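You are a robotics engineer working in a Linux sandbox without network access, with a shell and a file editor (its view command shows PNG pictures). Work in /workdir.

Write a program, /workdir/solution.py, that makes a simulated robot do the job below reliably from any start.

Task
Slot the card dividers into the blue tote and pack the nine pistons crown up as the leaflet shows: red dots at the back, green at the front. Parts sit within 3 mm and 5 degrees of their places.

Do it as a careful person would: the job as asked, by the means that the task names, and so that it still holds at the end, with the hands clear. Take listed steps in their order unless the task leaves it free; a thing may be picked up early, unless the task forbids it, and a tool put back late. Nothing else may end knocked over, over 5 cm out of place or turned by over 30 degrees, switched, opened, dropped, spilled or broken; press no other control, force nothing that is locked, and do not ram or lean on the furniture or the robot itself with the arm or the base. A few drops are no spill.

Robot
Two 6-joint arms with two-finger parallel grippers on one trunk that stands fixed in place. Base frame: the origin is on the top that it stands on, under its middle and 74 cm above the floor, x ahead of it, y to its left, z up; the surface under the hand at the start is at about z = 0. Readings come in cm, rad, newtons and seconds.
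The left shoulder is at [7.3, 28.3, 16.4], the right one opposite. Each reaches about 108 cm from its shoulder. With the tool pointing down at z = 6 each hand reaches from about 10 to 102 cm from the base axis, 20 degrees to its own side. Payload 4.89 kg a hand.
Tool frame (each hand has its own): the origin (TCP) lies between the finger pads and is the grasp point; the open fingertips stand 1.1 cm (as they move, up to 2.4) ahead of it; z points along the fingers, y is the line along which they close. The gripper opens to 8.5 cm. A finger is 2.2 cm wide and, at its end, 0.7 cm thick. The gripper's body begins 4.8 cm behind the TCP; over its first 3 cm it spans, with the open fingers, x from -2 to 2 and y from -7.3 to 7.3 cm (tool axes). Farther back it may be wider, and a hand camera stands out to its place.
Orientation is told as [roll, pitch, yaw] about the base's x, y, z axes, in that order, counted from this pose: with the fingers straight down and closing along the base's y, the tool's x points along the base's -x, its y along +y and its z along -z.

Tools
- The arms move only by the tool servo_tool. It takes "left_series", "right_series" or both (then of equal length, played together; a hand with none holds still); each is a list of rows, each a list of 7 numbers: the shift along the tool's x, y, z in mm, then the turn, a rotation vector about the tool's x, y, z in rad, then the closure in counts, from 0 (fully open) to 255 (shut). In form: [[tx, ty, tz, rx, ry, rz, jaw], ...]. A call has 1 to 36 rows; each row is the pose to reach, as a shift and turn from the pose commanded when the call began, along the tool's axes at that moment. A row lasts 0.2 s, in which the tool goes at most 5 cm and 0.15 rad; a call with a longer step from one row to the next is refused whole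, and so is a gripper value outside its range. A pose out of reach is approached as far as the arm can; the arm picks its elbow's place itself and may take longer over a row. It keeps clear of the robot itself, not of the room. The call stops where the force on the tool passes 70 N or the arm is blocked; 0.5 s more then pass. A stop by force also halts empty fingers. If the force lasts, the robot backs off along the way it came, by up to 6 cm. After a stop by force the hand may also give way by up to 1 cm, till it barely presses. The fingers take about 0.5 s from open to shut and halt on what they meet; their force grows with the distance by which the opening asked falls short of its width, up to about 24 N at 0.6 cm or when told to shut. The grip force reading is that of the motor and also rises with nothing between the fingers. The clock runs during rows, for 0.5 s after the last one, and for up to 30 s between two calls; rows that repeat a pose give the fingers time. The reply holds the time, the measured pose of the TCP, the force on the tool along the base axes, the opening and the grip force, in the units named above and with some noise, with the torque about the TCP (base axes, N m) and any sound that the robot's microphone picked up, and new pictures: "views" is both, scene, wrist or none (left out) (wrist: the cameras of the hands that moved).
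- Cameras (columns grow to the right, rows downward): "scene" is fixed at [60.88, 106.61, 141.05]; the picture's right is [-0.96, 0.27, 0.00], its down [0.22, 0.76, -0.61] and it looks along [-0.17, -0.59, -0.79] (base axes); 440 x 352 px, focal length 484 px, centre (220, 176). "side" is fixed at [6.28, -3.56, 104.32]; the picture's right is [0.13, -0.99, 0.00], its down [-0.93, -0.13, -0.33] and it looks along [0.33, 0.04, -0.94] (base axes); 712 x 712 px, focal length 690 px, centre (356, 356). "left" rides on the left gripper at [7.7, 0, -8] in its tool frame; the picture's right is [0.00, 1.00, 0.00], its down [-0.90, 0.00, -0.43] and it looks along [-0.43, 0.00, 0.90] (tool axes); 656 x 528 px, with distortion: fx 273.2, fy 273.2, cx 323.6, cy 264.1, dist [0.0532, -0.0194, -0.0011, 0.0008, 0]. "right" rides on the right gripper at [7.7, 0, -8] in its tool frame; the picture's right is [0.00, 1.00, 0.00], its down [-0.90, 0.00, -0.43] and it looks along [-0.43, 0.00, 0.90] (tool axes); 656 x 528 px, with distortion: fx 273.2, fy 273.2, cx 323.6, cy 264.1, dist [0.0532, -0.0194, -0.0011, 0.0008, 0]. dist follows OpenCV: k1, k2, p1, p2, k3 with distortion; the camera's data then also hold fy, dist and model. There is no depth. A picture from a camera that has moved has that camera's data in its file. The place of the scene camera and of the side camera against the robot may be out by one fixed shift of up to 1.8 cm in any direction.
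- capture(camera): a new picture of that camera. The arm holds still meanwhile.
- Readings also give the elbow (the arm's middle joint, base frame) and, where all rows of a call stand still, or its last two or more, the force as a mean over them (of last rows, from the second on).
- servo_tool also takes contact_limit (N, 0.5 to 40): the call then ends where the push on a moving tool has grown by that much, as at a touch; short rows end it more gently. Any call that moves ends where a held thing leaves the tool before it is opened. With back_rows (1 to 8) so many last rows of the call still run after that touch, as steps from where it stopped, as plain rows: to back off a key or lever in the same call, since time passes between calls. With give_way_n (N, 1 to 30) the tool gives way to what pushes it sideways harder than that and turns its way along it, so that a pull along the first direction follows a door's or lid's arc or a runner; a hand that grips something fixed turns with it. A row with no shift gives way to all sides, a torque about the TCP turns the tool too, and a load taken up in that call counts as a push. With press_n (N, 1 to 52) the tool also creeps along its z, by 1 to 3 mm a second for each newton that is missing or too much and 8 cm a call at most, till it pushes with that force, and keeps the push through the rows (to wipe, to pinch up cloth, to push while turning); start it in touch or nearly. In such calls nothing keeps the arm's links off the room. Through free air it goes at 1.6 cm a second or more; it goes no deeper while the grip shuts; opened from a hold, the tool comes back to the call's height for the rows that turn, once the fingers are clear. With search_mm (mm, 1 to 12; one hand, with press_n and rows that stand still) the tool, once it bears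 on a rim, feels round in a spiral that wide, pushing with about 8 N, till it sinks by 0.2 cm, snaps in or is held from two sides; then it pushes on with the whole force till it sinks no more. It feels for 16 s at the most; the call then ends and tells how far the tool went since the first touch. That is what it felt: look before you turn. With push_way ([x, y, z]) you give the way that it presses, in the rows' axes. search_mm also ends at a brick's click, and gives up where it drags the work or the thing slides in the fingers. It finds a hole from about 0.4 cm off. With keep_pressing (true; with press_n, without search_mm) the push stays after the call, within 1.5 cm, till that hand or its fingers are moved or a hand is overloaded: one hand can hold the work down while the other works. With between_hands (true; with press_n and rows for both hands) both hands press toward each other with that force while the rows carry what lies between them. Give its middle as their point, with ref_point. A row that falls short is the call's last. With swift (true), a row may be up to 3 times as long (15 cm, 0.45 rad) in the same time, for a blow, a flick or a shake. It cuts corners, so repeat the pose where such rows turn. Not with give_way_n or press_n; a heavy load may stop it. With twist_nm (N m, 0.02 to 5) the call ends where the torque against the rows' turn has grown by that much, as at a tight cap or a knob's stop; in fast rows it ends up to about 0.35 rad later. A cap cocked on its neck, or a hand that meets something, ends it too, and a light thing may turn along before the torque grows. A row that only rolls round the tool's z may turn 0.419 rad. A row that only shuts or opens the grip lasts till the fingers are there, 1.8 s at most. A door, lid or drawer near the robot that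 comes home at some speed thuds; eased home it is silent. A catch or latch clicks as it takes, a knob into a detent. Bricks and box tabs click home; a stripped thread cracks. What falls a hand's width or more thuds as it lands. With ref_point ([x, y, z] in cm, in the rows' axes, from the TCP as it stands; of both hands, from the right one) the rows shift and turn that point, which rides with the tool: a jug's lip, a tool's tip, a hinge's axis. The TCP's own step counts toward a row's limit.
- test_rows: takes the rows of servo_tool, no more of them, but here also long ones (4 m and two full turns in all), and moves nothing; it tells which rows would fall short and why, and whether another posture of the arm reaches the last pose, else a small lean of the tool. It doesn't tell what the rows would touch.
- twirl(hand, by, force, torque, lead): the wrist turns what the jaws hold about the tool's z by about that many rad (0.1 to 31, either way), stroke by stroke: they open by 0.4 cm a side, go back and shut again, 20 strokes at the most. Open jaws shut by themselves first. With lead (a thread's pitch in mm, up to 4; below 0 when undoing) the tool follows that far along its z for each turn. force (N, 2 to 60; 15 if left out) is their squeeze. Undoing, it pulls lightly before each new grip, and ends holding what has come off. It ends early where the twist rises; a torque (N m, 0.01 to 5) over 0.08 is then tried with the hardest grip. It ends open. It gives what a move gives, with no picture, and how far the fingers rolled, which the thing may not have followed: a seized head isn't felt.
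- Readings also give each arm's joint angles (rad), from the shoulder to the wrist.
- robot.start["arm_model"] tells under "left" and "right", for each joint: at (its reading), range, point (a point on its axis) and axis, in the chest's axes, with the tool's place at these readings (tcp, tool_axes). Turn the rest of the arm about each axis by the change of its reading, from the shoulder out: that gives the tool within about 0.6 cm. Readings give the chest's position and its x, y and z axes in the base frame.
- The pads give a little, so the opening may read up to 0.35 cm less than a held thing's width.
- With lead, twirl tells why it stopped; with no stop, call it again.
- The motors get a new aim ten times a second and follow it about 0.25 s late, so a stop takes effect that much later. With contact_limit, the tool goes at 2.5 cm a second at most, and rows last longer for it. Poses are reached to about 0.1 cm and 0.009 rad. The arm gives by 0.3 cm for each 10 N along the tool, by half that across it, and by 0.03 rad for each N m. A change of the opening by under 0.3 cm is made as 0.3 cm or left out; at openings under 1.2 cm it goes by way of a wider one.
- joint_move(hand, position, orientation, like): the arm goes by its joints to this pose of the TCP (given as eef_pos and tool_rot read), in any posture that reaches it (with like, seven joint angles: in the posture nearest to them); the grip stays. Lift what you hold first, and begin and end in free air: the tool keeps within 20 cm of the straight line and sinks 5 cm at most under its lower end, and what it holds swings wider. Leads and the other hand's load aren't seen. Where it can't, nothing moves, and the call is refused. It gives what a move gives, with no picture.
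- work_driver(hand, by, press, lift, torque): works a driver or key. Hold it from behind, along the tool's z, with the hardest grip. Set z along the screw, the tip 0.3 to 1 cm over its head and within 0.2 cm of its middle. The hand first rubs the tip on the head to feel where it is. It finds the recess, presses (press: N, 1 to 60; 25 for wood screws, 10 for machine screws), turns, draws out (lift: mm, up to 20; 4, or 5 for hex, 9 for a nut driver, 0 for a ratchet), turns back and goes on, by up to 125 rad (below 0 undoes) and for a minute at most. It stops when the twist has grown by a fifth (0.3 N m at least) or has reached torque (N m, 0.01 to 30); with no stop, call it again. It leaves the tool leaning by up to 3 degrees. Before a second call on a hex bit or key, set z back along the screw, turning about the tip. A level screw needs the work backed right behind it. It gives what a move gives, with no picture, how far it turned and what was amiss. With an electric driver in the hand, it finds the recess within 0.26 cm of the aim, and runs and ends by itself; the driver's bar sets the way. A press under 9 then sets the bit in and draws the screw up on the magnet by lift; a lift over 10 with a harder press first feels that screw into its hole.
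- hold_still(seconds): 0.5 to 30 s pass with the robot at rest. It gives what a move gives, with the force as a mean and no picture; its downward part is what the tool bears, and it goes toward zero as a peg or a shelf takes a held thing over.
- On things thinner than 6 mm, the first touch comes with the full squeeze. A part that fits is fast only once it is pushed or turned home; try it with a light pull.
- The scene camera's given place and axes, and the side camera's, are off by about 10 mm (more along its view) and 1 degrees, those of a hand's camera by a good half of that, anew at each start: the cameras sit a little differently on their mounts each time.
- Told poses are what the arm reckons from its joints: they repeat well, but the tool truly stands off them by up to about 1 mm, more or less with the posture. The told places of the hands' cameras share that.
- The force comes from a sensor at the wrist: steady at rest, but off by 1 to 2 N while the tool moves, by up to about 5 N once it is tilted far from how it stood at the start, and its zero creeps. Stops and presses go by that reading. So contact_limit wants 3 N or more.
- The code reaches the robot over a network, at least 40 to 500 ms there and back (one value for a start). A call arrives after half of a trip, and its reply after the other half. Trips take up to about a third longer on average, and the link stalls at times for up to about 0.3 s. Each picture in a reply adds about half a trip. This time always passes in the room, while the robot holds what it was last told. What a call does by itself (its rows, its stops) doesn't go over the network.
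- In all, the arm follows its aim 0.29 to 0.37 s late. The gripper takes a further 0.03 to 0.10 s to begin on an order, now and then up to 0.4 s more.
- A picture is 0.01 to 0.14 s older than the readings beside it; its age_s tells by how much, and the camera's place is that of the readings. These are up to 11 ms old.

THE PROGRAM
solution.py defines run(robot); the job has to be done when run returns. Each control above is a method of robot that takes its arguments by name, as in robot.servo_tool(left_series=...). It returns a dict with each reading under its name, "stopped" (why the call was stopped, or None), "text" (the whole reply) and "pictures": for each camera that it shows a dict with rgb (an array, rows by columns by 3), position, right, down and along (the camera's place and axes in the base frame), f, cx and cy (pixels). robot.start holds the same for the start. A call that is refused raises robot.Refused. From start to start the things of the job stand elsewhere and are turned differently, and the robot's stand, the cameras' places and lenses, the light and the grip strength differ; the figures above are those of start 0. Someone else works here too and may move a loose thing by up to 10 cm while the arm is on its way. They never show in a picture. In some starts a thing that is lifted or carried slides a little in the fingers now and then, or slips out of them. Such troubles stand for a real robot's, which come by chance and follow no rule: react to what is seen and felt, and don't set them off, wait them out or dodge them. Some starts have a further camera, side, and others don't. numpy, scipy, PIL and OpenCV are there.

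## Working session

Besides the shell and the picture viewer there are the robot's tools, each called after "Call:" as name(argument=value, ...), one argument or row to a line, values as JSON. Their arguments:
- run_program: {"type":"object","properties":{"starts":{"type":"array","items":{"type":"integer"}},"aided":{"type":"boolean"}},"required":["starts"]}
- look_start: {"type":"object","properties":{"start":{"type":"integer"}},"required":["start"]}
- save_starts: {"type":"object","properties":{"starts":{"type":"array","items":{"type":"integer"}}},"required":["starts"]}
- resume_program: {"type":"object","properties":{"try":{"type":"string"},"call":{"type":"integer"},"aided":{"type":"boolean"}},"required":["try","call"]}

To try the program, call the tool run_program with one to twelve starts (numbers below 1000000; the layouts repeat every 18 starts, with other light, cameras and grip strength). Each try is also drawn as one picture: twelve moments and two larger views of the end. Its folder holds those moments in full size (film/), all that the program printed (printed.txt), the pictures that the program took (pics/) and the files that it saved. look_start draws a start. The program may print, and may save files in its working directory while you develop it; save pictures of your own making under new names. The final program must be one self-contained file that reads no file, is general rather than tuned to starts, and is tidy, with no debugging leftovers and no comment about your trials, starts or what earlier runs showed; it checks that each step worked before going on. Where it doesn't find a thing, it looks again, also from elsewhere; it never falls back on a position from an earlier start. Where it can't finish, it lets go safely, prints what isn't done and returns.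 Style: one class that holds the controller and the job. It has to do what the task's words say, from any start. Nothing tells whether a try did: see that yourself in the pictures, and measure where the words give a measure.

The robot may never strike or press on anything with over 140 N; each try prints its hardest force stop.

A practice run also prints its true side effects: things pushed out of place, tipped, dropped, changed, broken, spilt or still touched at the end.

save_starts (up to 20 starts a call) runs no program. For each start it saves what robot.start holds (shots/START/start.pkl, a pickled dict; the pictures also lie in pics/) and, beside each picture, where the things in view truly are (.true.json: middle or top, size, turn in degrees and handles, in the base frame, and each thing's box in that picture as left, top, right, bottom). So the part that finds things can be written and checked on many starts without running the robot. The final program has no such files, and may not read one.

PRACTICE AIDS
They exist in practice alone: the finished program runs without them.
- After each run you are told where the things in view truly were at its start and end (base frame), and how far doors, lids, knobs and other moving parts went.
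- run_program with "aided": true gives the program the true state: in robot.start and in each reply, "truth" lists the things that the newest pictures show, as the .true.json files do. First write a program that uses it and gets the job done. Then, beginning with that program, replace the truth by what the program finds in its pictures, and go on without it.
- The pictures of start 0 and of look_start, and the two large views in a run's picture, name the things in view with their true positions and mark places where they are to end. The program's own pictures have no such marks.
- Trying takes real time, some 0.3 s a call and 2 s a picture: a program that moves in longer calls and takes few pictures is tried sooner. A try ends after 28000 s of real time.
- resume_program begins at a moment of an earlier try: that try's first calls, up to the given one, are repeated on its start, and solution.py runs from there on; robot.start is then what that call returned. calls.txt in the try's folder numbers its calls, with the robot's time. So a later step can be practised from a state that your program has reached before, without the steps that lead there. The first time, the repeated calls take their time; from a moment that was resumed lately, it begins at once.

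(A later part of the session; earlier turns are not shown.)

```bash
cd /workdir; sed -n 1,480p dev/main.py
```

```text
"""Slot four card dividers into the blue tote and pack nine graded pistons.

Lengths are in cm, angles in rad. A pose is [x, y, z, roll, pitch, yaw]; a hand
with no roll or pitch points straight down. Everything is found with the hand
cameras, whose mounts are first calibrated on the tote's outline.
"""
from itertools import product
from types import SimpleNamespace

import cv2
import numpy as np
from scipy import ndimage
from scipy.optimize import least_squares
from scipy.spatial import ConvexHull
from scipy.spatial.transform import Rotation

# The robot.
SIDE = {"left": 1, "right": -1}
TOOL_AXES = np.array([-1.0, 1.0, -1.0])     # the tool's axes in the hand's upright frame
SHOULDER_Z, UPPER_ARM, FOREARM, WRIST_LINK = 16.4, 42.5, 39.2, 10.0
WRIST_OFFSET = 13.3                         # from the plane of an arm to its tool
WRIST_BEHIND = 24.2                         # from the tool's origin back to the wrist
ELBOW_HOUSING = np.array(list(product((-6.0, 6.0), (-5.0, 19.5))))      # ahead, inward
ELBOW_OVERHANG = 17.0                       # free room behind the table's near edge
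CAMERA_OFFSET = 7.7
OPENINGS = [0.0, 1.04, 2.12, 4.15, 5.51, 6.23, 7.25, 8.53]
JAW_COUNTS = [255, 225, 190, 130, 90, 70, 40, 0]
TIP_AHEAD = [2.40, 2.41, 2.39, 2.23, 1.99, 1.84, 1.53, 1.08]
WIDE_OPEN = 8.53
FINGER_HALF = 1.1
CARRY_Z = 12.5
CARD_CARRY_Z = 8.8
SURVEY_Z = 38.0
TOUCH = 5.0
ATTEMPTS = 8

# The parts.
TOTE_HALF, WALL_HALF, RIM_HALF, RIM_Z, FLOOR_Z = 9.85, 9.65, 10.15, 3.8, 0.4
CELL = 6.4
CARD_HALF, CARD_HEIGHT, CARD_THICK, CARD_REST_Z = 9.4, 3.4, 0.3, 4.0
PISTON_RADIUS, PISTON_HEIGHT, DOT_RADIUS = 2.8, 4.8, 1.85
DOT_PLAY = [0.5, 0.1, 0.3, 0.005, 0.05, 0]              # how far a held piston may shift

# The leaflet's order: two dividers from front to back, two across, then the rows.
SLOTS = list(product((True, False), (-CELL / 2, CELL / 2)))
ROWS = {"red": CELL, "yellow": 0.0, "green": -CELL}     # along the tote, front to back
CELLS = list(product(ROWS.values(), (-CELL, 0.0, CELL)))

# Hue range, least saturation and the channel weights that set a colour off from grey.
COLOURS = {
    "blue": (207, 240, 0.30, (-1, 0, 1)),
    "card": (17, 43, 0.28, (1, 0, -1)),
    "red": (-20, 14, 0.28, (1, -1, 0)),
    "yellow": (40, 64, 0.28, (0.5, 0.5, -1)),
    "green": (100, 160, 0.28, (-1, 1, 0)),
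}


def wrap(angle, period=2 * np.pi):
    return (angle + period / 2) % period - period / 2


def bearing(angle):
    return np.array([np.cos(angle), np.sin(angle)])


def level(xy, z, yaw=0.0):
    return np.array([xy[0], xy[1], z, 0.0, 0.0, yaw])


def matrix(pose):
    frame = np.eye(4)
    frame[:3, :3] = Rotation.from_euler("xyz", pose[3:]).as_matrix()
    frame[:3, 3] = pose[:3]
    return frame


def pose_of(frame):
    return np.r_[frame[:3, 3], Rotation.from_matrix(frame[:3, :3]).as_euler("xyz")]


def transform(frame, points):
    return np.asarray(points, float) @ frame[:3, :3].T + frame[:3, 3]


def rounded_square(half, radius, z):
    return [[*((half - radius) * np.sqrt(2) * bearing((k + 0.5) * np.pi / 2)
               + radius * bearing((k + j / 3) * np.pi / 2)), z]
            for k in range(4) for j in range(4)]


# Convex outlines. The origin is the middle of the tote's foot (x towards its back),
# of a divider's top edge (x along it), and of a piston's crown.
TOTE_SHAPE = np.array(rounded_square(RIM_HALF, 0.7, RIM_Z) + rounded_square(RIM_HALF, 0.7, 3.5)
                      + rounded_square(TOTE_HALF, 0.4, 0.0))
CARD_SHAPE = np.array([[end * (CARD_HALF - inset), face * CARD_THICK / 2, -drop]
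                       for end in (-1, 1) for face in (-1, 1)
                       for inset, drop in ((0.25, 0), (0, 0.25), (0, CARD_HEIGHT - 0.25),
                                           (0.25, CARD_HEIGHT))])
DOT_SHAPE = np.array([[*(DOT_RADIUS * bearing(k * np.pi / 24)), 0.0] for k in range(48)])


class TotePacker:
    """Drives one arm at a time while the other waits folded up over its base."""

    def __init__(self, robot):
        self.robot = robot
        self.state = robot.start
        self.base = {hand: np.array(robot.start["arm_model"][hand]["point"][0][:2])
                     for hand in SIDE}
        self.jaw = {hand: 0 for hand in SIDE}
        self.hand = "left"
        self.mounts = {}
        # The table's near x and right y: just beyond the arms' feet until more is seen.
        self.edges = self.base["right"] - 10.5
        self.tote = None
        self.pistons = []
        self.rest = None
        self.held = None
        self.slotted = []
        self.packed = {}

    # ------------------------------------------------------------------ motion

    def heading(self, xy, hand=None):
        """Direction of an arm's plane when its wrist is over xy."""
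        hand = hand or self.hand
        dx, dy = xy[:2] - self.base[hand]
        swing = np.arcsin(min(1.0, WRIST_OFFSET / np.hypot(dx, dy)))
        return np.arctan2(dy, dx) + SIDE[hand] * swing

    def has_room(self, pose, hand=None):
        """Whether the arm spans this pose with its elbow clear of the shelf and the wall."""
        hand = hand or self.hand
        frame = matrix(pose)
        wrist = frame[:3, 3] + WRIST_BEHIND * frame[:3, 2]
        ahead = bearing(self.heading(wrist, hand))
        leftward = np.array([-ahead[1], ahead[0], 0.0])
        link = np.cross(leftward, frame[:3, 2])
        joint = wrist - WRIST_LINK * link / np.linalg.norm(link) - [*self.base[hand], SHOULDER_Z]
        out, rise = joint[:2] @ ahead, joint[2]
        span = np.hypot(out, rise)
        if not 19.0 < span < UPPER_ARM + FOREARM - 0.7:
            return False
        lift = np.arctan2(rise, out) + np.arccos(
            (UPPER_ARM ** 2 + span ** 2 - FOREARM ** 2) / (2 * UPPER_ARM * span))
        housing = self.base[hand] + (ELBOW_HOUSING + [UPPER_ARM * np.cos(lift), 0]) @ [
            ahead, -SIDE[hand] * leftward[:2]]
        if hand == "left":
            return housing[:, 0].min() > self.edges[0] - ELBOW_OVERHANG
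        return housing[:, 1].min() > self.edges[1]

    def unwound(self, pose):
        """The pose with its yaw counted the way the last wrist joint can turn."""
        pose = np.array(pose, float)
        heading = self.heading(pose)
        pose[5] = heading + wrap(pose[5] - heading)
        return pose

    def pose(self):
        return self.unwound([*self.state[self.hand + "_eef_pos"],
                             *self.state[self.hand + "_tool_rot"]])

    def opening(self):
        return self.state[self.hand + "_opening"]

    def path(self, waypoints):
        """Poses, one a row, that ease from each waypoint to the next."""
        here, poses = self.pose(), []
        for goal in map(self.unwound, waypoints):
            step = goal - here
            count = int(max(np.linalg.norm(step[:3]) / 3.0, np.linalg.norm(step[3:]) / 0.09)) + 2
            shares = np.arange(1, count + 1) / count
            poses += [here + step * s * s * (3 - 2 * s) for s in shares] + [goal]
            here = goal
        return poses

    def series(self, poses):
        """The rows that take the working hand through these poses."""
        back = np.linalg.inv(matrix(self.pose()))
        rows = []
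        for pose in poses:
            step = back @ matrix(pose)
            turn = Rotation.from_matrix(step[:3, :3]).as_rotvec()
            row = np.r_[10 * step[:3, 3] * TOOL_AXES, turn * TOOL_AXES]
            rows.append(row.tolist() + [self.jaw[self.hand]])
        return {self.hand + "_series": rows}

    def set_jaw(self, opening):
        self.jaw[self.hand] = int(round(np.interp(opening, OPENINGS, JAW_COUNTS)))

    def can_reach(self, *waypoints):
        poses = self.path(waypoints)
        if not all(self.has_room(pose) and abs(pose[5] - self.heading(pose)) < 2.9
                   for pose in poses[1:]):
            return False
        picks = np.unique(np.linspace(0, len(poses) - 1, 30).round().astype(int))
        reply = self.robot.test_rows(**self.series([poses[k] for k in picks]))
        return "fall short" not in reply["text"]

    def go(self, *waypoints, opening=None):
        """Move through free air and check that the hand arrived."""
        if opening is not None:
            self.set_jaw(opening)
        poses = self.path(waypoints)
        poses.append(poses[-1])
        while poses:
            turned = np.abs(np.array(poses)[:36, 5] - self.pose()[5]) > 2.8
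            count = int(np.argmax(turned)) if turned.any() else 36
            self.state = self.robot.servo_tool(**self.series(poses[:count]))
            if self.state["stopped"]:
                raise RuntimeError(f"a move was stopped: {self.state['stopped']}")
            poses = poses[count:]
        miss = self.pose() - self.unwound(waypoints[-1])
        if np.linalg.norm(miss[:3]) > 0.6 or np.abs(wrap(miss[3:])).max() > 0.04:
            raise RuntimeError(f"the {self.hand} hand fell short of its goal")

    def go_to_any(self, goals, opening=None):
        """Go to the first of these poses to which the arm has a way; return it, or None."""
        here = self.pose()
        for goal in filter(self.has_room, goals):
            hub = np.r_[self.hub(max(min(here[2], goal[2]), CARRY_Z))[:3], goal[3:]]
            for way in ([goal], [hub, goal]):
                if self.can_reach(*way):
                    self.go(*way, opening=opening)
                    return goal
        return None

    def travel(self, *goals, opening=None):
        goal = self.go_to_any(goals, opening)
        if goal is None:
            raise RuntimeError(f"the {self.hand} arm has no way to {np.round(goals[0][:3])}")
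        return goal

    def feel(self, *waypoints, step=0.2, force=TOUCH):
        """Move slowly through the waypoints but stop at a touch; tell whether there was one."""
        here, poses = self.pose(), []
        for goal in map(self.unwound, waypoints):
            way = goal - here
            count = max(np.linalg.norm(way[:3]) / step, np.linalg.norm(way[3:]) / 0.03)
            count = int(min(count + 1, 36 // len(waypoints) - 1))
            poses += [here + way * min(1.0, k / count) for k in range(1, count + 2)]
            here = goal
        self.state = self.robot.servo_tool(**self.series(poses), contact_limit=force)
        return bool(self.state["stopped"])

    def work_jaw(self, opening):
        self.set_jaw(opening)
        self.state = self.robot.servo_tool(**{
            self.hand + "_series": [[0, 0, 0, 0, 0, 0, self.jaw[self.hand]]] * 3})

    def raised(self, z, pose=None):
        pose = self.pose() if pose is None else np.array(pose, float)
        pose[2] = max(pose[2], z)
        return pose

    def hub(self, z):
        """A pose in which the working arm is well stretched out over the table."""
        xy = np.array([43.0, 16.0 * SIDE[self.hand]])
        return level(xy, z, self.heading(xy))

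    def park(self):
        """Stand the working arm up, with its shoulder turned away from the table."""
        heading = -1.2 * SIDE[self.hand]
        xy = (self.base[self.hand] + 20 * bearing(heading)
              + WRIST_OFFSET * bearing(heading - SIDE[self.hand] * np.pi / 2))
        self.travel(self.hub(SURVEY_Z), opening=WIDE_OPEN)
        self.go(self.hub(62.0), level(xy, 72.0, heading))

    def use(self, hand):
        """Make this hand the working one."""
        if hand != self.hand:
            self.park()
            self.hand = hand
            self.go(self.hub(62.0), self.hub(SURVEY_Z))
        if hand not in self.mounts:
            self.calibrate()

    def hand_with_room(self, poses):
        """The working hand if it has room for all of these poses, else the other one."""
        for hand in sorted(SIDE, key=lambda hand: hand != self.hand):
            if all(self.has_room(pose, hand) for pose in poses):
                return hand
        raise RuntimeError(f"neither arm has room at {np.round(poses[0][:3])}")

    # ------------------------------------------------------------------ vision

    def look(self):
        """A white-balanced picture from the working hand."""
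        picture = self.robot.capture(camera=self.hand)["pictures"][self.hand]
        rgb = picture["rgb"].astype(np.float32)
        pixels = rgb[::4, ::4].reshape(-1, 3)
        top = pixels.max(axis=1)
        grey = pixels[(top > 70) & (top < 245) & (pixels.min(axis=1) > 0.72 * top)]
        if len(grey) > 100:
            rgb /= np.median(grey / grey.mean(axis=1, keepdims=True), axis=0)
        told = np.eye(4)
        axes = np.array([picture["right"], picture["down"], picture["along"]]).T
        told[:3, :3] = Rotation.from_matrix(axes).as_matrix()
        told[:3, 3] = picture["position"]
        lens = np.array([[picture["f"], 0, picture["cx"] - 0.5],
                         [0, picture.get("fy", picture["f"]), picture["cy"] - 0.5], [0, 0, 1]])
        return SimpleNamespace(
            rgb=rgb, hsv=cv2.cvtColor(cv2.GaussianBlur(rgb, (0, 0), 0.6), cv2.COLOR_RGB2HSV),
            lens=lens, dist=np.array(picture.get("dist", np.zeros(5)), float), told=told,
            camera=told @ matrix(self.mounts.get(self.hand, np.zeros(6))), hand=matrix(self.pose()))

    @staticmethod
    def project(view, points):
        local = (np.asarray(points, float) - view.camera[:3, 3]) @ view.camera[:3, :3]
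        x, y = (local[:, :2] / np.maximum(local[:, 2:], 0.1)).T
        k1, k2, p1, p2, k3 = view.dist
        r2 = np.minimum(x * x + y * y, 3.0)
        radial = 1 + r2 * (k1 + r2 * (k2 + r2 * k3))
        bent = np.c_[x * radial + 2 * p1 * x * y + p2 * (r2 + 2 * x * x),
                     y * radial + 2 * p2 * x * y + p1 * (r2 + 2 * y * y)]
        return bent * np.diag(view.lens)[:2] + view.lens[:2, 2]

    @staticmethod
    def sample(image, pixels):
        return ndimage.map_coordinates(image, [pixels[..., 1], pixels[..., 0]], order=1,
                                       mode="nearest")

    @staticmethod
    def in_picture(view, pixels, margin=3):
        size = np.array(view.rgb.shape[1::-1])
        return ((pixels >= margin) & (pixels <= size - 1 - margin)).all(axis=-1)

    @staticmethod
    def mask(view, colour):
        low, high, saturation, _ = COLOURS[colour]
        return (((view.hsv[..., 0] - low) % 360 <= high - low) & (view.hsv[..., 1] > saturation)
                & (view.hsv[..., 2] > 32)).astype(np.float32)

    @staticmethod
    def tint(view, colour):
        return view.rgb @ np.float32(COLOURS[colour][3])

    def blobs(self, view, colour, z, gap, beside_tote=False):
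        """Patches of a colour as points on the level z; those within the gap are joined."""
        rows, columns = np.nonzero(self.mask(view, colour))
        if len(rows) < 20:
            return []
        flat = cv2.undistortPoints(np.c_[columns, rows].astype(float)[:, None], view.lens,
                                   view.dist)[:, 0]
        rays = np.c_[flat, np.ones(len(flat))] @ view.camera[:3, :3].T
        rays = rays[rays[:, 2] < -0.2]
        points = view.camera[:2, 3] + rays[:, :2] * (z - view.camera[2, 3]) / rays[:, 2:]
        points = points[(points[:, 0] > -5) & (np.abs(points) < 70).all(axis=1)]
        if beside_tote:
            points = points[self.off_tote(points) > 0]
        cells = ((points + 70) * 5).astype(int)
        grid = np.zeros((700, 700), np.uint8)
        grid[cells[:, 0], cells[:, 1]] = 1
        width = int(gap * 5) + 1
        labels = ndimage.label(cv2.dilate(grid, np.ones((width, width), np.uint8)),
                               np.ones((3, 3)))[0][cells[:, 0], cells[:, 1]]
        found = [points[labels == k] for k in np.nonzero(np.bincount(labels) >= 20)[0]]
        return sorted(found, key=len, reverse=True)

    @staticmethod
    def box(points):
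        """Middle, length, width and direction of the least rectangle round the points."""
        middle, (length, width), degrees = cv2.minAreaRect(points.astype(np.float32))
        if width > length:
            length, width, degrees = width, length, degrees + 90
        return np.array(middle), length, width, wrap(np.radians(degrees), np.pi)

    def trace(self, view, shape, colour, frame, reach):
        """Find the colour's edge within reach (pixels) of the outline of a placed shape.

        Returns the outline's points that have an edge (in the shape's frame), the edge's
        pixels and outward normals, and the number of points that were in the picture.
        """
        offsets = transform(frame, shape) - view.camera[:3, 3]
        ring = ConvexHull(offsets[:, :2] / -offsets[:, 2:]).vertices
        points, along = [], []
        for start, end in zip(shape[ring], shape[np.roll(ring, -1)]):
            count = int(np.linalg.norm(end - start) / 0.3) + 1
            points += [start + (end - start) * (k + 0.5) / count for k in range(count)]
            along += [(end - start) * 0.01 / count] * count
        points = np.array(points)
        pixels = self.project(view, transform(frame, points))
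        tangents = self.project(view, transform(frame, points + along)) - pixels
        normals = tangents[:, ::-1] * [-1, 1] / np.linalg.norm(tangents, axis=1, keepdims=True)
        shown = self.in_picture(view, pixels)

        steps = np.arange(-reach - 2, reach + 2.1, 0.5)
        member = self.sample(self.mask(view, colour),
                             pixels[:, None] + steps[:, None] * normals[:, None]) > 0.5
        runs = np.lib.stride_tricks.sliding_window_view(member, 8, axis=1)
        edges = runs[..., 1:4].all(axis=2) & ~runs[..., 4:].any(axis=2)
        distances = np.where(edges, steps[3:-4] + 0.25, np.inf)
        shift = distances[np.arange(len(points)), np.abs(distances).argmin(axis=1)]
        good = shown & np.isfinite(shift)
        points, normals = points[good], normals[good]
        pixels = pixels[good] + shift[good, None] * normals

        tint, window = self.tint(view, colour), np.linspace(-2, 2, 9)
        for _ in range(3):
            profile = self.sample(tint, pixels[:, None] + window[:, None] * normals[:, None])
            contrast = profile[:, 0] - profile[:, -1]
            filled = (profile - profile[:, -1:]) / np.maximum(contrast, 1)[:, None]
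            inside = (filled[:, 1:] + filled[:, :-1]).sum(axis=1) / 4
            pixels = pixels + np.clip(inside - 2, -1, 1)[:, None] * normals
        good = (contrast > 12) & self.in_picture(view, pixels)
        return points[good], pixels[good], normals[good], int(shown.sum())

    def misfit(self, view, frame, traced):
        points, pixels, normals, _ = traced
        return ((self.project(view, transform(frame, points)) - pixels) * normals).sum(axis=1)

    def fit(self, view, shape, colour, pose, spread, reach=10, parent=np.eye(4)):
        """Fit a shape's pose (within the parent frame) to its outline in the picture.

        spread tells how far each part of the pose may be off; 0 holds it fixed. Returns the
        pose, the outline's points that match, and their share of those in the picture.
        """
        spread = np.array(spread, float)
        free = np.diag(spread)[:, spread > 0]
        change = np.zeros(free.shape[1])
        for within in (reach, reach / 2, 3, 2):
            traced = self.trace(view, shape, colour, parent @ matrix(pose + free @ change), within)
            if len(traced[0]) < 8:
                return pose, traced[0][:0], 0.0

            def misses(c):
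                return self.misfit(view, parent @ matrix(pose + free @ c), traced)

            change = least_squares(lambda c: np.r_[misses(c), 0.3 * c], change, loss="cauchy",
                                   f_scale=within / 5, max_nfev=25).x
        matched = traced[0][np.abs(misses(change)) < 0.8]
        return pose + free @ change, matched, len(matched) / traced[3]

    # ------------------------------------------------------------- finding things

    def off_tote(self, points):
        """How far these points lie outside the tote's rim."""
        local = (np.asarray(points)[..., :2] - self.tote[:2]) @ matrix(self.tote)[:2, :2]
        return np.abs(local).max(axis=-1) - RIM_HALF

    def in_tote(self, x, y, z=0.0, yaw=0.0):
        return pose_of(matrix(self.tote) @ matrix(level((x, y), z, yaw)))

    def fit_tote(self, view):
        pose, matched, _ = self.fit(view, TOTE_SHAPE, "blue", self.tote, [2, 2, 0, 0, 0, 0.2], 14)
        sides = (np.abs(matched[:, :2]) > TOTE_HALF - 0.1).sum(axis=0)
        if sides.min() < 25:
            return False
        self.tote = pose
        return True

    def spot_tote(self, view):
        """Find the tote anywhere in the picture, keeping what is known of its front."""
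        for points in self.blobs(view, "blue", RIM_Z, 0.6)[:4]:
            middle, length, width, yaw = self.box(points)
            if 2 * RIM_HALF - 2 < width and length < 2 * RIM_HALF + 4:
                known = 0.0 if self.tote is None else self.tote[5]
                self.tote = level(middle, 0.0, known + wrap(yaw - known, np.pi / 2))
                return True
        return False

    def overviews(self):
        """Pictures of the table from above, the middle first."""
        for x, y, pitch in ((38, 0, 0.3), (42, -18, 0.75), (42, -24, 0.2), (42, 28, 0.3)):
            if self.go_to_any([np.array([x + dx, y, SURVEY_Z, 0, pitch, 0])
                               for dx in (0, 6, -6)]) is not None:
                yield self.look()

    def search_tote(self):
        if not any(self.spot_tote(view) for view in self.overviews()):
            raise RuntimeError("the tote is not in sight")

    def view_tote(self, poses):
        """Measure the tote from one of the poses that poses() gives; follow it if it has moved."""
        for _ in range(4):
            goal = self.travel(*poses())
            view = self.look()
            before = self.tote
            if self.fit_tote(view) and np.linalg.norm(self.tote[:2] - before[:2]) < 0.6:
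```

```bash
cd /workdir; sed -n 480,881p dev/main.py; cat dev/debug.py
```

```text
            if self.fit_tote(view) and np.linalg.norm(self.tote[:2] - before[:2]) < 0.6:
                return view, goal
            if self.tote is before:
                self.go(self.raised(CARRY_Z + 8))
                if not self.spot_tote(self.look()):
                    self.search_tote()
                    self.travel(*(self.raised(CARRY_Z + 8, pose) for pose in poses()))
        raise RuntimeError("the tote's outline is not clear")

    def over_tote(self):
        return [level(self.tote[:2] + [ahead, 0], CARRY_Z + 6) for ahead in (3, 7, 11)]

    def calibrate(self):
        """Find how the working hand's camera really sits, from several views of the tote."""
        for _ in range(3):
            self.search_tote()
            views = []
            for ahead, z, yaw in ((3, 34, 0), (0, 19, 1.5), (6, 16, 0), (0, 19, -1.5)):
                poses = [level(self.tote[:2] + [ahead + dx, 0], z, yaw) for dx in (0, 4, 8)]
                if self.go_to_any(poses, WIDE_OPEN) is not None:
                    views.append(self.look())
            if len(views) < 3:
                continue
            mount, tote = np.zeros(6), self.tote
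            for reach in (40, 20, 6, 2):
                traces = [self.trace(view, TOTE_SHAPE, "blue", matrix(tote), reach)
                          for view in views]

                def misses(x):
                    for view in views:
                        view.camera = view.told @ matrix(x[:6])
                    frame = matrix(level(x[6:8], 0.0, x[8]))
                    return [self.misfit(view, frame, t) for view, t in zip(views, traces)]

                x = least_squares(lambda x: np.concatenate(misses(x) + [x[:3] / 3, x[3:6] * 30]),
                                  np.r_[mount, tote[[0, 1, 5]]], loss="cauchy", f_scale=reach / 4,
                                  x_scale=[1, 1, 1, 0.05, 0.05, 0.05, 1, 1, 0.1], max_nfev=40).x
                mount, tote, left = x[:6], level(x[6:8], 0.0, x[8]), misses(x)
            if all((np.abs(m) < 1).sum() > 0.5 * t[3] > 50 for m, t in zip(left, traces)):
                self.mounts[self.hand], self.tote = mount, tote
                return
        raise RuntimeError(f"the {self.hand} camera could not be calibrated")

    def find_front(self):
        """Turn the tote's frame so that its front is the wall that bears the label."""
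        for quarter in (0, 2, 1, 3) * 2:
            def facing():
                yaw = self.tote[5] + quarter * np.pi / 2
                eye = self.tote[:2] - (TOTE_HALF + 8) * bearing(yaw)
                return [np.array([*(eye + CAMERA_OFFSET * bearing(yaw + turn)), 18.0, 0, pitch,
                                  yaw + turn])
                        for pitch, turn in product((0, -0.25), (0, 0.8, -0.8, 1.5, -1.5))]

            try:
                view, _ = self.view_tote(facing)
            except RuntimeError:
                continue
            wall = self.tote + [0, 0, 0, 0, 0, quarter * np.pi / 2]
            blue, shares = self.mask(view, "blue"), []
            for span in (np.linspace(-2.5, 2.5, 21), np.r_[-8:-5:0.3, 5:8:0.3]):
                spots = [[-TOTE_HALF, y, z] for y in span for z in (1.2, 1.5, 1.8)]
                pixels = self.project(view, transform(matrix(wall), spots))
                shares.append(self.sample(blue, pixels).mean())
            if shares[0] < 0.35 and shares[1] > 0.6:
                self.tote = wall
                return
        raise RuntimeError("the tote's FRONT label is not in sight")

    def see_pistons(self, view, z=PISTON_HEIGHT):
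        """The upright pistons in this picture whose crowns are at the height z."""
        found = []
        for colour in ROWS:
            for points in self.blobs(view, colour, z, 0.3):
                middle, length, width, _ = self.box(points)
                if not 1.2 * DOT_RADIUS < width <= length < 2.4 * DOT_RADIUS:
                    continue
                pose, _, share = self.fit(view, DOT_SHAPE, colour, level(middle, z),
                                          [1, 1, 0, 0, 0, 0], 6)
                if share > 0.6:
                    found.append(SimpleNamespace(colour=colour, pose=pose))
        return found

    def note_pistons(self, view):
        """Bring the list of loose pistons up to date; return those in this picture."""
        seen = [p for p in self.see_pistons(view) if self.off_tote(p.pose) > 0]
        self.pistons = seen + [p for p in self.pistons if all(
            np.linalg.norm(p.pose[:2] - q.pose[:2]) > 4 for q in seen)]
        return seen

    def note_rest(self, view):
        """Note where the dividers stand outside the tote."""
        for points in self.blobs(view, "card", CARD_REST_Z, 3.4, beside_tote=True):
            middle, length, width, yaw = self.box(points)
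            if 2 * CARD_HALF - 2 < length < 2 * CARD_HALF + 3 and width < 15:
                self.rest = level(middle, CARD_REST_Z, yaw)
                return

    def note_edges(self, view):
        """Note how far bare table is seen behind the stand and to its right."""
        for axis, strip in enumerate((np.arange(-30, -9), np.arange(22, 50))):
            for _ in range(40):
                spots = np.zeros((len(strip), 3))
                spots[:, axis], spots[:, 1 - axis] = self.edges[axis] - 1.0, strip
                pixels = self.project(view, spots)
                bare = self.in_picture(view, pixels) & (self.sample(view.hsv[..., 1], pixels) < 0.055)
                if bare.mean() < 0.6:
                    break
                self.edges[axis] -= 0.5

    def survey(self):
        """Look over the whole table for the tote, the loose pistons and the rest."""
        self.pistons = []
        for view in self.overviews():
            if not self.fit_tote(view) and self.spot_tote(view):
                self.fit_tote(view)
            self.note_edges(view)
            self.note_pistons(view)
            self.note_rest(view)

    def see_dividers(self, view):
        """The dividers that stand in the rest, and whether their notches point up."""
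        found = []
        tint = self.tint(view, "card")
        for points in self.blobs(view, "card", CARD_REST_Z, 0.8, beside_tote=True):
            middle, length, width, yaw = self.box(points)
            if abs(length - 2 * CARD_HALF) > 1.5 or width > 3.5:
                continue
            across = bearing(yaw + np.pi / 2)
            across *= np.sign((middle - view.camera[:2, 3]) @ across)
            guess = level(middle + across * (width - CARD_THICK) / 2, CARD_REST_Z, yaw)
            pose, _, share = self.fit(view, CARD_SHAPE, "card", guess, [1, 1, 0, 0.02, 0, 0.1], 5)
            if share < 0.4:
                continue

            def edge_tint(places):
                pixels = self.project(view, transform(matrix(pose), [[x, 0, 0] for x in places]))
                return self.sample(tint, pixels)

            plain = np.median(edge_tint(np.linspace(-7, 7, 29)))
            dips = [edge_tint(np.linspace(-0.5, 0.5, 21) + x).min() for x in (-CELL / 2, CELL / 2)]
            found.append(SimpleNamespace(pose=pose, notches_up=max(dips) < 0.72 * plain))
        return found

    # ------------------------------------------------------------------ handling

    def holding(self):
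        return self.held is not None and abs(self.opening() - self.held.width) < 0.2

    def fit_held(self, view, spread):
        """The pose in the hand that fits the held part's outline."""
        held = self.held
        pose, matched, _ = self.fit(view, held.shape, held.colour, held.pose, spread, 14, view.hand)
        if not self.holding() or len(matched) < 28:
            raise RuntimeError("the part is not between the fingers as it should be")
        return pose

    def hand_for(self, goal):
        """The hand's pose that puts the held part at the goal."""
        return pose_of(matrix(goal) @ np.linalg.inv(matrix(self.held.pose)))

    def take(self, part, shape, colour, width):
        """Shut the fingers on the part at this pose, and check the grip."""
        self.work_jaw(0.0 if width < 1 else width - 1.2)
        view = self.look()
        sits = pose_of(np.linalg.inv(view.hand) @ matrix(part)) * [1, 0, 1, 1, 1, 1]
        self.held = SimpleNamespace(pose=sits, shape=shape, colour=colour, width=width, origin=part)
        try:
            self.held.pose = self.fit_held(view, [0.5, 0.1, 0, 0, 0, 0.01 if width < 1 else 0])
        except RuntimeError:
            self.let_go(width + 1.5)
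            raise
        return view

    def let_go(self, opening):
        self.work_jaw(opening)
        self.held = None
        self.go(self.raised(CARRY_Z))

    def seat(self, goal):
        """Feel the held part down to the goal; tell whether it got there."""
        seated = self.hand_for(goal)
        for force in (TOUCH, 2 * TOUCH):
            self.feel(seated - [0, 0, 0.4, 0, 0, 0], step=0.15, force=force)
            proud = self.pose()[2] - seated[2]
            if not 0.1 < proud < 0.8:
                break
        return proud < 0.25

    def recover(self):
        """After a mishap: rise clear, with the part if it is still in the fingers."""
        self.state = self.robot.hold_still(seconds=0.5)
        if self.held is not None and not self.holding():
            self.let_go(self.held.width + 1.0)
        self.go(self.raised(CARD_CARRY_Z if self.held and self.held.width < 1 else CARRY_Z))

    def persist(self, step, *arguments):
        """Try a step of the job until it has worked."""
        for attempt in range(ATTEMPTS):
            try:
                return step(*arguments)
            except RuntimeError as trouble:
                if attempt == ATTEMPTS - 1:
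                    raise
                print(f"Trying again: {trouble}.")
                self.recover()

    # ------------------------------------------------------------------ dividers

    def pick_divider(self, notches_up):
        if self.rest is None:
            self.survey()
        if self.rest is None:
            raise RuntimeError("no divider is in sight")
        self.travel(*(level(self.rest[:2] + ahead * bearing(self.rest[5]), 16.0, self.rest[5])
                      for ahead in (2, 5, 8, 11)), opening=WIDE_OPEN)
        dividers = [d.pose for d in self.see_dividers(self.look()) if d.notches_up == notches_up]
        if not dividers:
            self.rest = None
            raise RuntimeError("no divider of that kind is in the rest")
        card = min(dividers, key=self.off_tote)

        def grasp(z):
            return level(card[:2] - bearing(card[5]), z, card[5])

        self.use(self.hand_with_room([grasp(CARRY_Z), grasp(CARD_REST_Z)]))
        self.travel(grasp(CARD_CARRY_Z), opening=1.8)
        card, matched, _ = self.fit(self.look(), CARD_SHAPE, "card", card,
                                    [0.3, 0.3, 0, 0.02, 0, 0.03], 8)
        if len(matched) < 40 or self.feel(grasp(CARD_REST_Z - 0.3), step=0.3):
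            raise RuntimeError("the divider is no longer where it was")
        self.take(card, CARD_SHAPE, "card", CARD_THICK)
        self.go(self.raised(CARD_CARRY_Z))

    def square_divider(self, turn):
        """Stand the held divider on a wall of the tote, so that it sits true in the fingers."""
        def above_walls():
            walls = [self.in_tote(*(WALL_HALF * bearing(turn + side)), RIM_Z + CARD_HEIGHT, turn)
                     for side in (np.pi / 2, -np.pi / 2)]
            for wall in walls:
                wall[5] = self.heading(wall) + wrap(wall[5] - self.heading(wall), np.pi)
            walls.sort(key=lambda wall: np.linalg.norm(wall[:2] - self.pose()[:2]))
            return [self.raised(CARD_CARRY_Z, self.hand_for(wall)) for wall in walls]

        view, above = self.view_tote(above_walls)
        self.held.pose = self.fit_held(view, [0.5, 0.1, 0, 0, 0, 0.01])
        above = min(above_walls(), key=lambda pose: np.linalg.norm(pose - above))
        touched = self.feel(above - [0, 0, 3.5, 0, 0, 0], step=0.15, force=2 * TOUCH)
        card = pose_of(matrix(self.pose()) @ matrix(self.held.pose))
        if not touched or not self.holding():
            raise RuntimeError("the divider did not come to stand on the tote's wall")
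        card[2], card[4] = RIM_Z + CARD_HEIGHT, 0.0
        self.held.pose = pose_of(np.linalg.inv(matrix(self.pose())) @ matrix(card))
        self.go(self.pose() + [0, 0, 0.8, 0, 0, 0])
        return card[5]

    def slanted(self, goal, depth, inward, pitch):
        """The hand's pose with the divider's near lower corner this deep under the rim."""
        corner = np.array([-CARD_HALF, 0, -CARD_HEIGHT, 0, 0, 0])
        shifted = corner + [inward, 0, RIM_Z - FLOOR_Z - depth, 0, pitch, 0]
        return self.hand_for(pose_of(matrix(goal) @ matrix(shifted) @ matrix(-corner)))

    def slot_divider(self, lengthwise, offset):
        """Put one end into its groove, bring the other end down, and push the divider home."""
        if self.held is None:
            self.pick_divider(notches_up=lengthwise)
        turn = 0.0 if lengthwise else np.pi / 2
        yaw = self.square_divider(turn)

        def slot():
            goal = self.in_tote(*((0.0, offset) if lengthwise else (offset, 0.0)),
                                FLOOR_Z + CARD_HEIGHT, turn)
            goal[5] = yaw + wrap(goal[5] - yaw, np.pi)
            return goal

        view, _ = self.view_tote(lambda: [self.slanted(slot(), -1.0, 0.25, 0.0)])
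        self.held.pose = self.fit_held(view, [0.5, 0.1, 0, 0, 0, 0.01])
        goal = slot()
        self.go(self.slanted(goal, -0.5, 0.25, -0.08))
        if (self.feel(self.slanted(goal, 0.8, 0.25, -0.08), self.slanted(goal, 0.8, 0.0, -0.08),
                      self.slanted(goal, 0.8, -0.08, 0.0), force=1.6 * TOUCH)
                or not self.seat(goal - [*(0.04 * bearing(goal[5])), 0, 0, 0, 0])):
            raise RuntimeError("the divider jammed")
        self.let_go(1.6)
        view = self.look()
        self.fit_tote(view)
        found, matched, _ = self.fit(view, CARD_SHAPE, "card", slot(), [0.1, 0.2, 0, 0, 0, 0.02], 6)
        if len(matched) < 30 or np.linalg.norm(found[:2] - slot()[:2]) > 0.3:
            raise RuntimeError("the divider is not in its grooves")
        self.slotted.append((lengthwise, offset))

    # ------------------------------------------------------------------- pistons

    def grasps(self, piston, hand):
        """Poses in which this hand can take the piston by the top of its flank, the best first."""
        xy = piston.pose[:2]
        others = np.array([p.pose[:2] for p in self.pistons if p is not piston] + [[1e3, 0]])
        posts = np.array([*self.base.values(), [2.0, 0.0]])
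        options = []
        for lean, yaw in product((0.0, 0.25, -0.25), np.arange(-np.pi, np.pi, np.pi / 12)):
            fingers = np.array([xy + bearing(yaw) * a + bearing(yaw + np.pi / 2) * b
                                for a in (-FINGER_HALF, FINGER_HALF) for b in (-4.4, 4.4)])
            room = min(np.linalg.norm(fingers[:, None] - others, axis=2).min() - PISTON_RADIUS,
                       self.off_tote(fingers).min() + 0.8)
            bulk = np.array([xy - 9.5 * bearing(yaw), xy + 7.3 * bearing(yaw + np.pi / 2),
                             xy - 7.3 * bearing(yaw + np.pi / 2)])
            berth = min(np.linalg.norm(bulk[:, None] - posts, axis=2).min(),
                        bulk[:, 1].min() - self.edges[1] + 8.0)
            cost = (abs(wrap(yaw - self.heading(self.tote, hand))) * 0.3 - min(room, 2.0)
                    - 0.5 * min(berth, 14.0) + 40 * abs(lean))
            tips = level(xy, piston.pose[2] - 1.2 + FINGER_HALF * abs(lean), yaw)
            tips[4] = lean
            ahead = np.interp(2 * PISTON_RADIUS, OPENINGS, TIP_AHEAD)
            grasp = pose_of(matrix(tips) @ matrix(level((0, 0), ahead)))
            if (room > 0.3 and abs(wrap(yaw - self.heading(xy, hand))) < 2.7
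                    and self.has_room(grasp, hand) and self.has_room(self.raised(CARRY_Z, grasp), hand)):
                options.append((cost, grasp))
        return [pose for _, pose in sorted(options, key=lambda option: option[0])]

    def pick_piston(self, colour):
        if not any(p.colour == colour for p in self.pistons):
            self.survey()
        options = [(piston, hand, self.grasps(piston, hand))
                   for piston in self.pistons if piston.colour == colour for hand in SIDE]
        options = [option for option in options if option[2]]
        if not options:
            self.pistons = []
            raise RuntimeError(f"no {colour} piston stands where a hand can take it")
        piston, hand, grasps = min(options, key=lambda option: (
            abs(option[2][0][4]) > 0.1, option[1] != self.hand, self.off_tote(option[0].pose)))
        self.use(hand)
        self.pistons = [p for p in self.pistons if p is not piston]
        above = self.travel(*(self.raised(CARRY_Z, grasp) for grasp in grasps), opening=7.2)
        seen = [p for p in self.note_pistons(self.look()) if p.colour == colour
                and np.linalg.norm(p.pose[:2] - piston.pose[:2]) < 1]
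        if not seen:
            raise RuntimeError(f"the {colour} piston is no longer where it was")
        grasp = min(grasps, key=lambda grasp: np.linalg.norm(self.raised(CARRY_Z, grasp) - above))
        grasp[:2] += seen[0].pose[:2] - piston.pose[:2]
        if self.feel(grasp, step=0.4):
            raise RuntimeError("a finger met something on its way down")
        view = self.take(level(seen[0].pose, PISTON_HEIGHT, grasp[5]), DOT_SHAPE, colour,
                         2 * PISTON_RADIUS)
        self.pistons = [p for p in self.pistons if p is not seen[0]]
        self.held.bias = self.fit_held(view, DOT_PLAY) - self.held.pose
        self.go(self.raised(CARRY_Z))

    def note_packed(self, view):
        """Note the pistons that stand in their cells in this picture."""
        for piston in self.see_pistons(view, FLOOR_Z + PISTON_HEIGHT):
            for cell in CELLS:
                if np.linalg.norm(piston.pose[:2] - self.in_tote(*cell)[:2]) < 0.4:
                    self.packed[cell] = piston.colour

    def pack_piston(self, colour):
        if self.held is None:
            self.pick_piston(colour)
        free = [cell for cell in CELLS if cell[0] == ROWS[colour] and cell not in self.packed]
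        free.sort(key=lambda cell: -np.linalg.norm(self.in_tote(*cell)[:2] - self.held.origin[:2]))

        def places():
            goals = [self.in_tote(*cell, FLOOR_Z + PISTON_HEIGHT, np.pi / 4) for cell in free]
            for goal in goals:
                goal[5] = self.heading(goal) + wrap(goal[5] - self.heading(goal), np.pi / 2)
            return goals

        view, above = self.view_tote(
            lambda: [self.raised(CARRY_Z, self.hand_for(goal)) for goal in places()])
        self.held.pose = self.fit_held(view, DOT_PLAY) - self.held.bias
        cell, goal = min(zip(free, places()), key=lambda pair: np.linalg.norm(pair[1][:2] - above[:2]))
        self.go(self.hand_for(goal) + [0, 0, RIM_Z - FLOOR_Z + 1.8, 0, 0, 0])
        if not self.seat(goal):
            raise RuntimeError("the piston jammed")
        self.let_go(6.5)
        view = self.look()
        self.fit_tote(view)
        self.note_packed(view)
        if self.packed.get(cell) != colour:
            raise RuntimeError("the piston is not in its cell")

    # ----------------------------------------------------------------------- job

    def prepare(self):
        for self.hand in SIDE:
            self.go(self.raised(SURVEY_Z))
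        self.park()
        self.hand = "left"
        self.persist(self.calibrate)
        self.survey()
        self.persist(self.find_front)

    def run(self):
        self.prepare()
        for slot in SLOTS:
            self.persist(self.slot_divider, *slot)
        for colour in ROWS:
            for _ in range(3):
                self.persist(self.pack_piston, colour)
        self.travel(self.hub(SURVEY_Z))


def run(robot):
    TotePacker(robot).run()


# ---- development harness
_LOG=open('debug.txt','w'); _print=print
def _dbg(*a): _print(*a,file=_LOG,flush=True)
def print(*a):
    _dbg('PRINT',*a)
    if not str(a[0]).startswith('Trying'): _print(*a)
import pickle as _pk, time as _time, traceback as _tb
np.set_printoptions(precision=3, suppress=True, linewidth=200)
class _Spy:
    def __init__(s, robot): s._r=robot; s.start=robot.start; s.Refused=robot.Refused; s.n=0; s.truth=robot.start.get('truth'); s.log=[]
    def __getattr__(s, name):
        def call(**kw):
            r=getattr(s._r,name)(**kw); s.n+=1
            if name=='capture': s.truth=r.get('truth')
            if r.get('stopped') and 'as was asked' not in r['stopped']: _dbg('   !!',s.n,name,r['stopped'][:70],r['left_eef_pos'],r['right_eef_pos'])
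            if name=='test_rows' and 'fall short' in r['text']: _dbg('   test',s.n,r['text'][:150])
            for k in r:
                if 'sound' in k or 'heard' in k: _dbg('   SOUND',s.n,k,r[k])
            s.log.append((s.n,name,kw if name!='test_rows' else None,{k:({c:{a:b for a,b in p.items() if a!='rgb'} for c,p in v.items()} if k=='pictures' else v) for k,v in r.items()}))
            return r
        return call
def _hook(name, after):
    if not hasattr(TotePacker,name): return
    f=getattr(TotePacker,name)
    def g(self,*a,**k):
        try: r=f(self,*a,**k)
        except RuntimeError as e:
            _dbg('   [%d] %s raised %s'%(self.robot.n,name,e)); raise
        m=after(self,r,a)
        if m: _dbg('   [%d] %s:'%(self.robot.n,name),*m)
        return r
    setattr(TotePacker,name,g)
def _true_held(s,pose):
    if not s.robot.truth or s.held is None: return ''
    P=transform(matrix(s.pose())@matrix(pose),[[0,0,-1.7 if s.held.colour=='card' else -2.4]])[0]
    o=min(s.robot.truth,key=lambda o:np.linalg.norm(np.array(o['centre'])-P))
    return 'err',np.round(P-o['centre'],2),o['name'][:6],o['tilt']
_hook('calibrate',lambda s,r,a:(s.hand,s.mounts[s.hand],s.tote))
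_hook('survey',lambda s,r,a:([(p.colour[0],*np.round(p.pose[:2],1).tolist()) for p in s.pistons],s.rest,s.edges))
_hook('find_front',lambda s,r,a:(s.tote,))
_hook('use',lambda s,r,a:None)
_hook('park',lambda s,r,a:(s.hand,))
_hook('view_tote',lambda s,r,a:(s.tote[[0,1,5]],))
_hook('square_divider',lambda s,r,a:(s.held.pose,))
_hook('see_dividers',lambda s,r,a:([(np.round(d.pose[[0,1,5]],2).tolist(),bool(d.notches_up)) for d in r],))
_hook('fit_held',lambda s,r,a:(s.hand,s.held.colour,r,s.opening(),*_true_held(s,r)))
_hook('feel',lambda s,r,a:(r,'short',np.round(s.pose()-s.unwound(a[-1]),3),s.state[s.hand+'_force']))
def _odd(s):
    return [(t['name'][:6],t['centre'],t['yaw'],t['tilt'],t['foot_top_z']) for t in (s.robot.truth or []) if ('card' in t['name'] or 'dot' in t['name']) and (min(t['tilt'],180-t['tilt'])>3 or t['foot_top_z'][0]>0.7 or ('dot' in t['name'] and t['tilt']>3))]
_hook('look',lambda s,r,a:('ODD',_odd(s)) if s.held is None and _odd(s) and _odd(s)!=s.__dict__.get('_o') and not s.__dict__.update(_o=_odd(s)) else None)
def run(robot):
    spy=_Spy(robot); t=_time.time()
    try: TotePacker(spy).run()
    except Exception: _dbg(_tb.format_exc()); _print(_tb.format_exc()[-120:])
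    _pk.dump(spy.log,open('log.pkl','wb'))
    hard=[l for x in spy.log for l in x[3].get('text','').split('\n') if 'hardest' in l][-1:]
    print('real time',round(_time.time()-t),'cpu',round(_time.process_time()),'calls',spy.n,hard)
```

```bash
cd /workdir; grep -v "^   test" runs/011_start8/debug.txt | sed -n '/\[256\]/,/\[320\]/p' | cut -c1-200; ls runs/011_start8 runs/011_start8/pics | head -80; cat dev/replay.py dev/t8.py dev/mont.py
```

```text
   [256] park: left
   [305] feel: False short [ 0.005  0.005  0.055  0.005 -0.001  0.001] [0.3, -0.3, 0.6]
   [307] fit_held: right yellow [ 0.24   0.03  -1.172 -0.004  0.251  0.005] 5.59 err [ 0.06 -0.06  0.  ] yellow 0
   [307] fit_held: right yellow [ 0.312  0.04  -1.275 -0.001  0.256  0.005] 5.59 err [-0.03 -0.05 -0.08] yellow 0
   [311] view_tote: [20.334  9.848  0.059]
   [311] fit_held: right yellow [ 0.234 -0.06  -1.225 -0.003  0.249  0.005] 5.59 err [ 0.02 -0.   -0.02] yellow 0
   [313] feel: True short [-0.002  0.009  3.82  -0.001  0.001  0.002] [-0.9, -0.8, 1.1]
PRINT Trying again: the piston jammed.
   [318] view_tote: [20.338  9.676  0.059]
   [318] fit_held: right yellow [ 0.225 -0.07  -1.22  -0.005  0.243  0.005] 5.59 err [ 0.05 -0.07 -0.03] yellow 1
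   [320] feel: True short [-0.01   0.013  3.831 -0.001 -0.004  0.002] [-0.3, 0.0, -1.0]
runs/011_start8:
calls.txt
debug.txt
film
film.png
log.pkl
pics
printed.txt
solution.py

runs/011_start8/pics:
000_left.json
000_left.png
000_right.json
000_right.png
000_scene.json
000_scene.png
000_side.json
000_side.png
011_left.json
011_left.png
014_left.json
014_left.png
018_left.json
018_left.png
022_left.json
022_left.png
026_left.json
026_left.png
030_left.json
030_left.png
033_left.json
033_left.png
037_left.json
037_left.png
041_left.json
041_left.png
045_left.json
045_left.png
049_left.json
049_left.png
059_right.json
059_right.png
063_right.json
063_right.png
067_right.json
067_right.png
071_right.json
071_right.png
074_right.json
074_right.png
078_right.json
078_right.png
082_right.json
082_right.png
087_right.json
087_right.png
093_right.json
093_right.png
101_right.json
101_right.png
104_right.json
104_right.png
107_right.json
107_right.png
111_right.json
111_right.png
115_right.json
115_right.png
121_right.json
121_right.png
130_right.json
130_right.png
133_right.json
133_right.png
136_right.json
136_right.png
140_right.json
140_right.png
144_right.json
# offline helper: rebuild views of a run
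import sys, glob, json, pickle, importlib.util, numpy as np, cv2
from types import SimpleNamespace as NS
np.set_printoptions(precision=3, suppress=True, linewidth=200)
spec=importlib.util.spec_from_file_location('main','/workdir/dev/main.py'); M=importlib.util.module_from_spec(spec); spec.loader.exec_module(M)
def load(run):
    log=pickle.load(open(run+'/log.pkl','rb')); files=sorted((f for f in glob.glob(run+'/pics/*.png') if not f.split('/')[-1].startswith('000')),key=lambda f:int(f.split('/')[-1].split('_')[0]))
    caps=[]; st=None
    for n,name,kw,r in log:
        if name=='capture': caps.append(NS(n=n,hand=kw['camera'],r=r,st=st,file=files[len(caps)]))
        elif name!='test_rows': st=r
    mounts={}
    import re
    for l in open(run+('/debug.txt' if glob.glob(run+'/debug.txt') else '/printed.txt')):
        m=re.search(r'calibrate: (\w+) \[([^\]]*)\]',l)
        if m: mounts[m[1]]=np.array(m[2].split(),float)
    start=pickle.load(open('/workdir/shots/0/start.pkl','rb'))
    P=M.TotePacker(NS(start=start)); P.mounts=mounts
    def view(c):
        pic=dict(c.r['pictures'][c.hand]); pic['rgb']=cv2.imread(c.file)[:,:,::-1]
        P.robot.capture=lambda camera:{'pictures':{c.hand:pic}}; P.hand=c.hand; P.state=c.st
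        return P.look()
    return P,caps,view
import pickle,numpy as np,sys
def show(run,ns,keys=('eef_pos','tool_rot','_force','opening','joint angles','elbow')):
    log=pickle.load(open('/workdir/runs/'+run+'/log.pkl','rb'))
    for n,name,kw,r in log:
        if n in ns and name not in('capture',):
            if name=='test_rows': print(n,name,r['text'][:200]); continue
            hand=[k for k in kw if 'series' in k][0].split('_')[0]
            print(n,name,hand,len(kw[hand+'_series']),{k[len(hand)+1:]:v for k,v in r.items() if k.startswith(hand) and any(k.endswith(x) for x in keys) and 'mean' not in k})
            tail=r['text'].split('chest axes')[1].split('\n',1)[1:]
            if tail: print('     ',tail)
if __name__=='__main__':
    show(sys.argv[1],list(map(int,sys.argv[2:])))
import sys, cv2, numpy as np
# usage: mont.py cols scale files...
cols=int(sys.argv[1]); sc=float(sys.argv[2]); ims=[]
for f in sys.argv[3:]:
    im=cv2.imread(f); im=cv2.resize(im,None,fx=sc,fy=sc,interpolation=cv2.INTER_AREA if sc<1 else cv2.INTER_CUBIC)
    cv2.putText(im,f.split('/')[-1][:-4],(4,16),0,0.55,(0,255,255),2); ims.append(im)
H=max(i.shape[0] for i in ims); W=max(i.shape[1] for i in ims)
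ims=[cv2.copyMakeBorder(i,0,H-i.shape[0],0,W-i.shape[1],cv2.BORDER_CONSTANT) for i in ims]
while len(ims)%cols: ims.append(np.zeros_like(ims[0]))
cv2.imwrite('/workdir/dev/a.png',np.vstack([np.hstack(ims[i:i+cols]) for i in range(0,len(ims),cols)]))
```

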